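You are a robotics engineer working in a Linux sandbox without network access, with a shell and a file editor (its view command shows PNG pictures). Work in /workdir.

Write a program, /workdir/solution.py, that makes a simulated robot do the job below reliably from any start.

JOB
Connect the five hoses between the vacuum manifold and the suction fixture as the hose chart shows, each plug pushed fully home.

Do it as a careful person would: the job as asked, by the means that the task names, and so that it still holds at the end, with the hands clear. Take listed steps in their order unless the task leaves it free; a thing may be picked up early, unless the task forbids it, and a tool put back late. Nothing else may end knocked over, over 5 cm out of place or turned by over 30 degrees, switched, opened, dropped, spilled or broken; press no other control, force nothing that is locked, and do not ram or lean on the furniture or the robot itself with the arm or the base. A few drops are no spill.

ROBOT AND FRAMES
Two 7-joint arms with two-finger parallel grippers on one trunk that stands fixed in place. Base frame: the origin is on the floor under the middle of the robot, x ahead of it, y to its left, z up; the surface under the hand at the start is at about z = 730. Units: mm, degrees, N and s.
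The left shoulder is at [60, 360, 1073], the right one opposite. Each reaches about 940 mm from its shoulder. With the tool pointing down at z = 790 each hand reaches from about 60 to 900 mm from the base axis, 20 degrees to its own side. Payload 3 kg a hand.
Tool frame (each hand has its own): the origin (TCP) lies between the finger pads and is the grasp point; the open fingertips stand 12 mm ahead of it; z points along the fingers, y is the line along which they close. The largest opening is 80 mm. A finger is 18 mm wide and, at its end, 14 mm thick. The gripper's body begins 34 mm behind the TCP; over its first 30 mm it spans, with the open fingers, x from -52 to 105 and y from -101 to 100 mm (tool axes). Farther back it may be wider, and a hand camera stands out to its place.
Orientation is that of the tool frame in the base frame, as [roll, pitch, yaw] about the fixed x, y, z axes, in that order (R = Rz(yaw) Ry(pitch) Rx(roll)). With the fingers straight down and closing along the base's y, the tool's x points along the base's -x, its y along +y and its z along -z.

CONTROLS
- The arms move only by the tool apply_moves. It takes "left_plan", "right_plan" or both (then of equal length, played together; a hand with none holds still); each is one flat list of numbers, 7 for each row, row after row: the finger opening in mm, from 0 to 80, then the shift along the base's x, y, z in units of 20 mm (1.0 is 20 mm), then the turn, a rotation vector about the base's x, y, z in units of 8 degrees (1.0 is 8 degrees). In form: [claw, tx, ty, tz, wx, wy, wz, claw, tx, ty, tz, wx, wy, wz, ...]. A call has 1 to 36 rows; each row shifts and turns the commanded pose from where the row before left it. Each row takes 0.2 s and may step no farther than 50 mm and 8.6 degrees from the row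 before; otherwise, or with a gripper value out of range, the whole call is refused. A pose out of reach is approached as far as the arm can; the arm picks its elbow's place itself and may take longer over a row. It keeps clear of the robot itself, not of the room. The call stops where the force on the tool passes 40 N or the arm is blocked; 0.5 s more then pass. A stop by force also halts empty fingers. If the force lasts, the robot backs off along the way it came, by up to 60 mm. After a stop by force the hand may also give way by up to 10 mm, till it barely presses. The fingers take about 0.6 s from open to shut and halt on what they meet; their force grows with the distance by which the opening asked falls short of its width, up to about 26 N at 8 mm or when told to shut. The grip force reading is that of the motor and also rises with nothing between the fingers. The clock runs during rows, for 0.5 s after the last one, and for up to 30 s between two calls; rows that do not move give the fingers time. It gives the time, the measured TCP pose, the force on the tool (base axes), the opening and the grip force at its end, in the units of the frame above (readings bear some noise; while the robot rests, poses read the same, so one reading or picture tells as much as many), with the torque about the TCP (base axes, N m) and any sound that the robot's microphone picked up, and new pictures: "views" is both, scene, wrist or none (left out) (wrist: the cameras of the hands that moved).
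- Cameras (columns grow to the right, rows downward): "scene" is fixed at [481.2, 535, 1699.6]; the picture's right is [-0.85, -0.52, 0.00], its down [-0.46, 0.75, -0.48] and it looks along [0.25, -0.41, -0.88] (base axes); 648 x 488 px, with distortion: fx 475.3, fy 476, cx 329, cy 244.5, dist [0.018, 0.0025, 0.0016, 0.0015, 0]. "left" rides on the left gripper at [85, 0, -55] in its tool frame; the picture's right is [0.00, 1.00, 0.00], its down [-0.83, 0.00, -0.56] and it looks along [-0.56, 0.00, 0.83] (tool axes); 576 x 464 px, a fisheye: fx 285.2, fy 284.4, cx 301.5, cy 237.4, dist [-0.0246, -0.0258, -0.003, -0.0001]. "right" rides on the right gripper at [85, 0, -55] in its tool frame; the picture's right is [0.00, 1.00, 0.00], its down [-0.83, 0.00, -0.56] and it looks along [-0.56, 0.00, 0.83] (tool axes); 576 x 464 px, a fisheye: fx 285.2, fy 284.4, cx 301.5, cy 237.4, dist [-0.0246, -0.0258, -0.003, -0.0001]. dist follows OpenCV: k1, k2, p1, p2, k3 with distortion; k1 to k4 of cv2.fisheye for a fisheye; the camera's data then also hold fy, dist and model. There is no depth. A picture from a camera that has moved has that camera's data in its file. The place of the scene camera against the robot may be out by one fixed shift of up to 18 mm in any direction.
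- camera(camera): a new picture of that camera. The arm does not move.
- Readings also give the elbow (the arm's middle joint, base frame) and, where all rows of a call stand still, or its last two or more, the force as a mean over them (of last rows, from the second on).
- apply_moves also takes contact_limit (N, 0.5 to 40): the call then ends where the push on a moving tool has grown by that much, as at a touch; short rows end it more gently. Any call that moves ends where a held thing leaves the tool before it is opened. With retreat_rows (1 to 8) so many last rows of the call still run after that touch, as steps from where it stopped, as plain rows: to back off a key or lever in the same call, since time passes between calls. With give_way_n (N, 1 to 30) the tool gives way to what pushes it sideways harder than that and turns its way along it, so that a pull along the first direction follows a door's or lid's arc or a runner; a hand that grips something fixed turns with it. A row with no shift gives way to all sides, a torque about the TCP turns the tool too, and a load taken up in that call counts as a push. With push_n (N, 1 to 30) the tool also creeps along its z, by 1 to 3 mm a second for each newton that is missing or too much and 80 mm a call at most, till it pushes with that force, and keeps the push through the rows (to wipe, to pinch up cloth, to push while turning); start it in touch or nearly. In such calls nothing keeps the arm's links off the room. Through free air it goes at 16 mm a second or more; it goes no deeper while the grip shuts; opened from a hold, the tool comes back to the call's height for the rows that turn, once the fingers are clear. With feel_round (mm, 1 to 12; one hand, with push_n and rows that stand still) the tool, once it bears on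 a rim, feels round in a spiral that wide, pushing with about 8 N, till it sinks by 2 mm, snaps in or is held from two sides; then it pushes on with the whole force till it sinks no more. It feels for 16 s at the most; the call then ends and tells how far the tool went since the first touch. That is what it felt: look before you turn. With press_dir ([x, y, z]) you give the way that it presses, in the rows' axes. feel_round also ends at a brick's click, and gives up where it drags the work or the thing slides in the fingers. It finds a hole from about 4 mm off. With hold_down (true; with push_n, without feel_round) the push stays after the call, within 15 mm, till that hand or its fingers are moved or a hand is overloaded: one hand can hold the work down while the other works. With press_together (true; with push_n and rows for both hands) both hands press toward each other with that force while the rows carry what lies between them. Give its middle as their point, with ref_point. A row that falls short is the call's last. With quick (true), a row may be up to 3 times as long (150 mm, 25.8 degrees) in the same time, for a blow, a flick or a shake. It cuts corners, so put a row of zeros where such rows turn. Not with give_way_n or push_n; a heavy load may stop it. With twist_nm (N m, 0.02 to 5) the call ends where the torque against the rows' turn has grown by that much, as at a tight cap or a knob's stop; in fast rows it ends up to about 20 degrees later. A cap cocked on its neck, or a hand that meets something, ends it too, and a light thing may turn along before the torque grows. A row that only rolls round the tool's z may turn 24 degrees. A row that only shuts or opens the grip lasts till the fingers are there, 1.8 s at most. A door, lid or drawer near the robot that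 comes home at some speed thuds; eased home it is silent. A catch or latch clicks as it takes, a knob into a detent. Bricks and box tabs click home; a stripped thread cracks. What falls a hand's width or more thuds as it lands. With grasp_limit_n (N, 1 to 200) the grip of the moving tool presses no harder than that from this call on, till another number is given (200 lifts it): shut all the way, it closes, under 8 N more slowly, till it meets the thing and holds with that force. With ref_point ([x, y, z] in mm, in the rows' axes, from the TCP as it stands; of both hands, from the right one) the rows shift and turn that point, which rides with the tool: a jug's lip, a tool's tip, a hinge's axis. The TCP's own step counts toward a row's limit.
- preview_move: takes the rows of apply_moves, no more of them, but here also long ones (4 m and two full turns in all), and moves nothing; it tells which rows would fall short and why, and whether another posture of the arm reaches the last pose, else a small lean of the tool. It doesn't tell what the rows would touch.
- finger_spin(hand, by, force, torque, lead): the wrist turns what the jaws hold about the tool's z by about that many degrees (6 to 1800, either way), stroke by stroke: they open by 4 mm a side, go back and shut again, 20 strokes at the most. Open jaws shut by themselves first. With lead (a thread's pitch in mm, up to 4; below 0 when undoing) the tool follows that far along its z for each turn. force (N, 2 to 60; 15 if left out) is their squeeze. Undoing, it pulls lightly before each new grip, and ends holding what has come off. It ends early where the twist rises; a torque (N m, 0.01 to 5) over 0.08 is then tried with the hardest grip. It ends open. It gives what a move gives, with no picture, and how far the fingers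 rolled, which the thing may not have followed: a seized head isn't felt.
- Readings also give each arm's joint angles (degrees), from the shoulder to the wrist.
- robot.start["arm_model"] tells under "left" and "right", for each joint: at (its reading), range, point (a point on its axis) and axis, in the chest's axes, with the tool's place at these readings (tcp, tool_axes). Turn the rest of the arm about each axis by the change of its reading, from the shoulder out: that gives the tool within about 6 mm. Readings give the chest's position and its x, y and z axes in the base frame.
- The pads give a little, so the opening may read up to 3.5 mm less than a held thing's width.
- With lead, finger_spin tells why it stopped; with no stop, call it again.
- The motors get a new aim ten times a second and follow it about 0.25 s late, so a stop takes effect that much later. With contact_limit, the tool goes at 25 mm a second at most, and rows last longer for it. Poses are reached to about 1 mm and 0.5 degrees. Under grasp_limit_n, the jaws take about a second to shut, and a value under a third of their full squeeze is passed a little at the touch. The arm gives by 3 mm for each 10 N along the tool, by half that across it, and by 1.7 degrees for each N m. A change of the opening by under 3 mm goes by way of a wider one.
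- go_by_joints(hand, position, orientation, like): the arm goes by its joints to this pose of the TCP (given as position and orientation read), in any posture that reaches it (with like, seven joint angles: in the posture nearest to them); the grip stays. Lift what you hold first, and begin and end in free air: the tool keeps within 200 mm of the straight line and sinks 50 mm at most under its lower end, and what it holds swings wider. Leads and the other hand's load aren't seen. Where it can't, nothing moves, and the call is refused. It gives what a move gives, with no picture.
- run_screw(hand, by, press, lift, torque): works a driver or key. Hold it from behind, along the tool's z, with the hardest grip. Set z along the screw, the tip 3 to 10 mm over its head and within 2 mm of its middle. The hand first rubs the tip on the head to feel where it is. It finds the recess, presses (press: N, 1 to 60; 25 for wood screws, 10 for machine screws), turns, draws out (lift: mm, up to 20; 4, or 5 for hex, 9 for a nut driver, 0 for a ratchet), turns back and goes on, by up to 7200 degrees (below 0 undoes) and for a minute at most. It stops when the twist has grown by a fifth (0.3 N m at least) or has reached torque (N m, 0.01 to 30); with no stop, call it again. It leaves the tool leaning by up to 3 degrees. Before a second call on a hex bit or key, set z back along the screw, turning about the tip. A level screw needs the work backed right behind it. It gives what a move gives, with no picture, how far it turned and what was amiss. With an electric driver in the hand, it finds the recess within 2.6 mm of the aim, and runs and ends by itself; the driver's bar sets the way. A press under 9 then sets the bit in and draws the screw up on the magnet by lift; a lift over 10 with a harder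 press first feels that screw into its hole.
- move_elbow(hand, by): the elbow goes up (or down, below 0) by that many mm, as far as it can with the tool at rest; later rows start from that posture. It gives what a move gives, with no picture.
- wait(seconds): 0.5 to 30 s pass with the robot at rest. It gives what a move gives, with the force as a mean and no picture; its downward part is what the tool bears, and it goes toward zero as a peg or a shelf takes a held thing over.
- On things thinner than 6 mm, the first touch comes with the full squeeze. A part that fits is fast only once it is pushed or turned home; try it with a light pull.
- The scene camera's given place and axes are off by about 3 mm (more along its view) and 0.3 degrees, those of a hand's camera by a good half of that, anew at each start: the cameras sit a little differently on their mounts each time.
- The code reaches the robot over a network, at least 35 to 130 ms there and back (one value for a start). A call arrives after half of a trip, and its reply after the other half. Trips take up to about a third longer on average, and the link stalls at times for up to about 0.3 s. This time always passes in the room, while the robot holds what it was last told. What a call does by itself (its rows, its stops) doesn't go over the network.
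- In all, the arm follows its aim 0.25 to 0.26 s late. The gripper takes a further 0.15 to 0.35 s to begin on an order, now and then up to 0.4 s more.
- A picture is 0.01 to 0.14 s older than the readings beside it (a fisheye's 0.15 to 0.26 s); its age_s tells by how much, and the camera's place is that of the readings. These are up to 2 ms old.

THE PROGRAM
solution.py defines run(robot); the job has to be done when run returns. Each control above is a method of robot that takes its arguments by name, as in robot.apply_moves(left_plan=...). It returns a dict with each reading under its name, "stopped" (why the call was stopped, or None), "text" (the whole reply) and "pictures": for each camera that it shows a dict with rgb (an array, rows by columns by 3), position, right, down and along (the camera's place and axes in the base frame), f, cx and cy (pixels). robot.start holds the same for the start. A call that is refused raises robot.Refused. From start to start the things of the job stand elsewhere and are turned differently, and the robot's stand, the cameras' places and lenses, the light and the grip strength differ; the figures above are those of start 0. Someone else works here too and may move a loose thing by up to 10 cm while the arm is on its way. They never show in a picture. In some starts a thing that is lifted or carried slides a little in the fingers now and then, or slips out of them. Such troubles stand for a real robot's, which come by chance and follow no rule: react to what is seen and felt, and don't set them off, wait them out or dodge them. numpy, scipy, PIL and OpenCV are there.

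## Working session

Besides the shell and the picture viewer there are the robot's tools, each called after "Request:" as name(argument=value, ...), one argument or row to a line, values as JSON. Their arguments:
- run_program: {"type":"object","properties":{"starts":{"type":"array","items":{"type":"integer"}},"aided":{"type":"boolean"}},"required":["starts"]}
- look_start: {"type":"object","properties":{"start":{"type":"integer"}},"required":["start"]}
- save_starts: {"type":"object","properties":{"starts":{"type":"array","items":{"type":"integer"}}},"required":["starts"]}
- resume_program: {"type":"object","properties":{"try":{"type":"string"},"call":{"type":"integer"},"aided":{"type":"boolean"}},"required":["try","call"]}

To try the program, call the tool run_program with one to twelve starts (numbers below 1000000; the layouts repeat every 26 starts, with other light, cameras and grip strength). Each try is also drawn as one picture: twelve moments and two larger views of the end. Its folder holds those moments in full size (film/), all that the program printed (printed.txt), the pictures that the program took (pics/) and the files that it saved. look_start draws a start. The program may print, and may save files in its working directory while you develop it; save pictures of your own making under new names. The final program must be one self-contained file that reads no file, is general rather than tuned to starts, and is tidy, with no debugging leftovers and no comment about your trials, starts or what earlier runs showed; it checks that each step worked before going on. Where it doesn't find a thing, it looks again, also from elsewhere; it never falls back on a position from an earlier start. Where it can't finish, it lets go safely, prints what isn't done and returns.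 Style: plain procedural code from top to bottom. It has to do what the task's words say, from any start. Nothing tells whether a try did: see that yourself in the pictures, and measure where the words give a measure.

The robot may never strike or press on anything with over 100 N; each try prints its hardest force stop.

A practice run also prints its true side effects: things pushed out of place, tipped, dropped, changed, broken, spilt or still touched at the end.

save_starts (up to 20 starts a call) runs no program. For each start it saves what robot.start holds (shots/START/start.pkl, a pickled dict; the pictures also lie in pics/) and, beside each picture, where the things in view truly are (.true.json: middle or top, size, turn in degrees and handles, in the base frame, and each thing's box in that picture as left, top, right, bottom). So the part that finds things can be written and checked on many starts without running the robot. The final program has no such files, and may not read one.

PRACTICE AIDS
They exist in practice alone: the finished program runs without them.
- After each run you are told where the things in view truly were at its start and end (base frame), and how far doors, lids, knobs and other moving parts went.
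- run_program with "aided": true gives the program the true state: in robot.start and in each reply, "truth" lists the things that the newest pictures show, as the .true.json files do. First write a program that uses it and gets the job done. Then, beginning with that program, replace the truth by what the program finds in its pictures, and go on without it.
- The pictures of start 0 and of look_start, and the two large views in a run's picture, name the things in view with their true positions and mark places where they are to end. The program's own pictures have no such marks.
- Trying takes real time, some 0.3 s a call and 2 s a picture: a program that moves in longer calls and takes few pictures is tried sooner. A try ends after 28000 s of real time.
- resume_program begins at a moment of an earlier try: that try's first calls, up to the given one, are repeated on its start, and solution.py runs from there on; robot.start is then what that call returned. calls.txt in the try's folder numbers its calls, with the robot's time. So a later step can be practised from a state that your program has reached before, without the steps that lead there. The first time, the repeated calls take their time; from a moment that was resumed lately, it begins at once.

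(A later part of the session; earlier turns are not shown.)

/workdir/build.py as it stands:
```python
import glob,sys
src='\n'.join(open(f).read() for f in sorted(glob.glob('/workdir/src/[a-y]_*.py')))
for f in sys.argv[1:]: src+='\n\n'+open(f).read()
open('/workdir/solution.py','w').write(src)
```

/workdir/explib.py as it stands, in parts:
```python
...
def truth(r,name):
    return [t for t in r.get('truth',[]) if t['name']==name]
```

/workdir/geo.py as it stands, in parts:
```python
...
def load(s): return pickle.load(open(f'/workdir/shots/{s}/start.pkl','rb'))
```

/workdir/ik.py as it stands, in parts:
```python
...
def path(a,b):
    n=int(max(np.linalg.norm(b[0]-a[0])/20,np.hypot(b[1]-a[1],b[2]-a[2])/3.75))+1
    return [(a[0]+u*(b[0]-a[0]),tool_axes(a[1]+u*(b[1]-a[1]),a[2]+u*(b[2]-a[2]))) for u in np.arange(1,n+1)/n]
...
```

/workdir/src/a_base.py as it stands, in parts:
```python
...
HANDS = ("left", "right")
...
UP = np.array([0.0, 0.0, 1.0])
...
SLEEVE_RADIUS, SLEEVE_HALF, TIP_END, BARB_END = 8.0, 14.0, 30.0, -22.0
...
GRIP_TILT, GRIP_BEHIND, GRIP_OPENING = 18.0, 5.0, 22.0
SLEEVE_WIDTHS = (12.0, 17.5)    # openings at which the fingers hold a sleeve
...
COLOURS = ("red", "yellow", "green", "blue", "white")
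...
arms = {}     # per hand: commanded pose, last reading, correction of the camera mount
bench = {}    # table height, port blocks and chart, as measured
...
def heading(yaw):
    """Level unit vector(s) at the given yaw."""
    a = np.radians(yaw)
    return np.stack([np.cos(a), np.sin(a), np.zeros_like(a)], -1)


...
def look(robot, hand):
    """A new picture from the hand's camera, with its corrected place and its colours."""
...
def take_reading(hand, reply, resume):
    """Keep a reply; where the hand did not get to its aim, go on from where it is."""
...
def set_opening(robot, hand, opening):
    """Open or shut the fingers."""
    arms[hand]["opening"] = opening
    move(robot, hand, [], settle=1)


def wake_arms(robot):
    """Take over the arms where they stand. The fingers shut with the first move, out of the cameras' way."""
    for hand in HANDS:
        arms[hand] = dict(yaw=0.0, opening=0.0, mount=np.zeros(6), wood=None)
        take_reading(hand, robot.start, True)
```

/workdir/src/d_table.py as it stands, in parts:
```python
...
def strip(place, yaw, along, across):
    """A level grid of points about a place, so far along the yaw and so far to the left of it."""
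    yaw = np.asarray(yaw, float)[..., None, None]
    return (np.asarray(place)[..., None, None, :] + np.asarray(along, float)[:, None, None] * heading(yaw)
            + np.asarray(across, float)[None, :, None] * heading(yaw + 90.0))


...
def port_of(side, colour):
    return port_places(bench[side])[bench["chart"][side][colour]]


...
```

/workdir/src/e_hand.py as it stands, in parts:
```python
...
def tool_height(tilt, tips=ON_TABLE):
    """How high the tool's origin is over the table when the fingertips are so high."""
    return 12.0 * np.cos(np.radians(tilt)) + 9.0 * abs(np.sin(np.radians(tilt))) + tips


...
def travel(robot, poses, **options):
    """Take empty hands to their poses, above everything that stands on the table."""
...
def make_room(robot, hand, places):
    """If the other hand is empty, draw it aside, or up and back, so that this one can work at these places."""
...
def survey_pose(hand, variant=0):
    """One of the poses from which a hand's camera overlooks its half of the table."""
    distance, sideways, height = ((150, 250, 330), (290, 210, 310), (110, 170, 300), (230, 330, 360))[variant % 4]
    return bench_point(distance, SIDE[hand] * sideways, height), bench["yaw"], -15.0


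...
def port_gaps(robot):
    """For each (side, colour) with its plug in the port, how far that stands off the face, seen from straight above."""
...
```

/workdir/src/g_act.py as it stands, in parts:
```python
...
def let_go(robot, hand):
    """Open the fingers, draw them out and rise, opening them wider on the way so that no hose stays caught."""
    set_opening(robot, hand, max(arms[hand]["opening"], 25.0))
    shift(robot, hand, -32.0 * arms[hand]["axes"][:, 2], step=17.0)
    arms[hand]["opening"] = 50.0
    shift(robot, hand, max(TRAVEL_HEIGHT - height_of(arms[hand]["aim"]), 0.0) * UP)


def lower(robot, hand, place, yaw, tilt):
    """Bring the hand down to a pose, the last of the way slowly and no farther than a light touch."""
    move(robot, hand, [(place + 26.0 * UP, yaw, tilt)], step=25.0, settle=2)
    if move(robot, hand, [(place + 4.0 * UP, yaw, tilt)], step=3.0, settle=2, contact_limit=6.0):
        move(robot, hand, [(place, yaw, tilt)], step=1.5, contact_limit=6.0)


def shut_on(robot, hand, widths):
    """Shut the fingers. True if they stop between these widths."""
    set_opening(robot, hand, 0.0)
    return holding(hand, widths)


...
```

```bash
cd /workdir && cat dbg.py | head -120; ls runs/031_start112 | head -20
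```

```text
import pickle as _pk, time as _tm, traceback as _tb
_RF=[None]; _LOG=[]; _N=[0]; _OUT=[]; _T=[0]; _TRUTH={}; _STATE={}
def _p(*a):
    _OUT.append(' '.join(str(x) for x in a)); open('trace.txt','w').write('\n'.join(_OUT)+'\n')
def _r(v,n=0): return np.round(np.asarray(v,float),n).astype(float if n else int).tolist()
def _b(p,n=0): return _r(on_bench(p),n)
class _Robot:
    def __init__(s,r): s.r=r; s.start=r.start; s.n=0; s.last=None; s.Refused=r.Refused
    def __getattr__(s,k):
        def f(**a):
            s.n+=1
            try: s.last=r=getattr(s.r,k)(**a)
            except Exception as e: _RF[0]=str(e)[:150]; raise
            _T[0]=(s.n,s.last.get('t'))
            if k!='camera':
                with open('moves.txt','a') as fh:
                    for h in HANDS:
                        if h+'_plan' in a or a.get('hand')==h:
                            print(s.n,r.get('t'),k[:5],h[0],len(a.get(h+'_plan',[]))//7,_r(r[h+'_position']),round(arms[h]['yaw']),round(arms[h]['tilt']),'J',_r(r[h+'_joint angles']),'E',_r(r[h+'_elbow']),(r['stopped'] or '')[:90],file=fh)
            return s.last
        return f
_look=look
def look(robot,hand):
    v=_look(robot,hand); _TRUTH[len(_LOG)]=robot.last.get('truth'); _LOG.append((hand,{k:(cv2.imencode('.png',x)[1] if k=='rgb' else x) for k,x in v.items() if k!='tints'},arms[hand]['at'],arms[hand]['at_axes'])); return v
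_tr=take_reading
def take_reading(hand,reply,resume):
    miss=np.linalg.norm(measured_pose(hand,reply)[0]-arms[hand]['aim']) if 'aim' in arms[hand] else 0
    _tr(hand,reply,resume); st=reply.get('stopped') or ''
    if (st or miss>8 or reply.get('heard')) and 'origin' in bench:
        st=st.split(': ',1)[-1][:60].replace('the force on the tool changed by as much as was asked','touch').split(';')[0]
        _p('     .',hand,_b(arms[hand]['at'],1),st or ('SHORT %.0f'%miss if miss>8 else ''),*[v for k,v in reply.items() if 'heard' in k or 'went' in k],'F',_r(reply[hand+'_force']),'o',reply[hand+'_opening'])
_sv=survey
def survey(robot,variant):
    n=len(_LOG); c=_T[0]; t=_sv(robot,variant); _N[0]+=1; _p('SURVEY',_N[0],'view',n,'n',len(_LOG)-n,'call,t',c); return t
_ns=next_step
def next_step(table,hoses,anyhow):
    _STATE[_N[0]]=(dict(seated),{c:h['tries'] for c,h in hoses.items()},list(missed),anyhow)
    _p('  ends',' '.join(e['side'][0]+e['colour'][0]+('?' if not e['plug'] else '-' if not e['grip'] else '' if e['grip']['tilt'] else '^')+'(%d,%d)'%tuple(_b(e['place'])[:2]) for h in hoses.values() for e in h['ends']),' '.join(k[0]+'<'+''.join(c[0] for c in h['under']) for k,h in hoses.items() if h['under']))
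    _PL.clear(); r=_ns(table,hoses,anyhow)
    if _PL: _p(' plans',*_PL)
    if r is None: _p(' IDLE')
    return r
_ps=plan_shift; _PL=[]
def plan_shift(table,hoses,colour,waiting):
    r=_ps(table,hoses,colour,waiting); _PL.append(colour[0]+'/'+waiting[-1][0]+':'+('%d'%r[0] if r else 'none')); return r
_cn=connect
def connect(robot,table,chosen):
    _p(' connect',chosen[0]['colour'],[(e['side'],e['grip']['hand'],_r(e['grip']['yaw'])) for e in chosen]); _cn(robot,table,chosen)
_sh=shift_hose
def shift_hose(robot,moves):
    for end,grip,goal,yaw in moves:
        _p(' shift' if len(moves)==1 else ' lift',end['side'][0]+end['colour'][0],grip['hand'][0].upper(),'len',int(grip['length']),'open',grip['opening'],_b(grip['place']),_r(grip['yaw']),'to',_b(goal)[:2],_r(yaw),'SHARED'*grip['shared'])
    _sh(robot,moves)
_sw=swing
def swing(robot,hand,*a):
    r=_sw(robot,hand,*a)
    if not r: _p('   NOSWING',hand,_b(a[0]),_r(a[1:]),_RF[0])
    return r
_lp=locate_plug
def locate_plug(views,plug):
    r=_lp(views,plug); _p('   located view',len(_LOG)-2,r and (_b(r['place'],1),'moved',_r((r['place']-plug['place'])[:2],1),_r(wrap(r['yaw']-plug['yaw'])))); return r
_lh=locate_hose
def locate_hose(views,colour,spot,yaw):
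    r=_lh(views,colour,spot,yaw); _p('   located view',len(_LOG)-2,r and (_b(r[0],1),'moved',_r((r[0]-spot)[:2],1),_r(wrap(r[1]-yaw)))); return r
_aa=aimed_anew
def aimed_anew(views,end,grip):
    r=_aa(views,end,grip)
    if not r: _p('   NOAIM')
    return r
_pu_=pick_up
def pick_up(robot,table,end):
    r=_pu_(robot,table,end)
    if not r: _p('   NOPICK',end['side'],end['colour'])
    return r
_tk=take
def take(robot,grip):
    r=_tk(robot,grip); _p('   take',grip['hand'],r,'tilt',grip['tilt'],'h',_b(grip['place'],1)[2],_SH[0]); _SH[0]=None; return r
_SH=[None]
_so=set_opening
def set_opening(robot,hand,o):
    r=_so(robot,hand,o)
    if o==0: _SH[0]=('shut',arms[hand]['reply'][hand+'_opening'],'at',_b(arms[hand]['at'],1))
    return r
_rg=regrip
def regrip(robot,grip,goal,yaw):
    r=_rg(robot,grip,goal,yaw); _p('   regrip',r,_b(goal)[:2],_r(yaw),_SH[0]); return r
_pi=plug_in
def plug_in(robot,hand,end):
    r=_pi(robot,hand,end); _p('   plug_in',end['side'],end['colour'],r); return r
_pa=push_again
def push_again(robot,hand,side,colour,gap):
    r=_pa(robot,hand,side,colour,gap); _p('   AGAIN',side,colour,gap,_SH[0]); return r
_pg=port_gaps
def port_gaps(robot):
    r=_pg(robot); _p('  gaps view',len(_LOG)-2,' '.join(f'{s[0]}{c[0]}:{g}' for (s,c),g in r.items()),*['LOST %s %s'%k for k in seated if k not in r],*['NEW %s %s'%k for k in r if k not in seated]); return r
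_fb=fit_blocks
def fit_blocks(b,v):
    r=_fb(b,v); _p('fit',r); return r
_run=run
def run(robot):
    try: _run(_Robot(robot)); _p('END',_T[0],'rss',__import__('resource').getrusage(0).ru_maxrss//1024)
    except Exception: _p('CRASH',_tb.format_exc()); raise
    finally:
        _pk.dump((_LOG,bench,{h:(arms[h]['mount'],arms[h]['wood']) for h in HANDS}),open('log.pkl','wb')); _pk.dump((_TRUTH,_STATE),open('truth.pkl','wb'))
MAX_STEPS=40
calls.txt
film
film.png
log.pkl
moves.txt
pics
printed.txt
solution.py
trace.txt
truth.pkl
```

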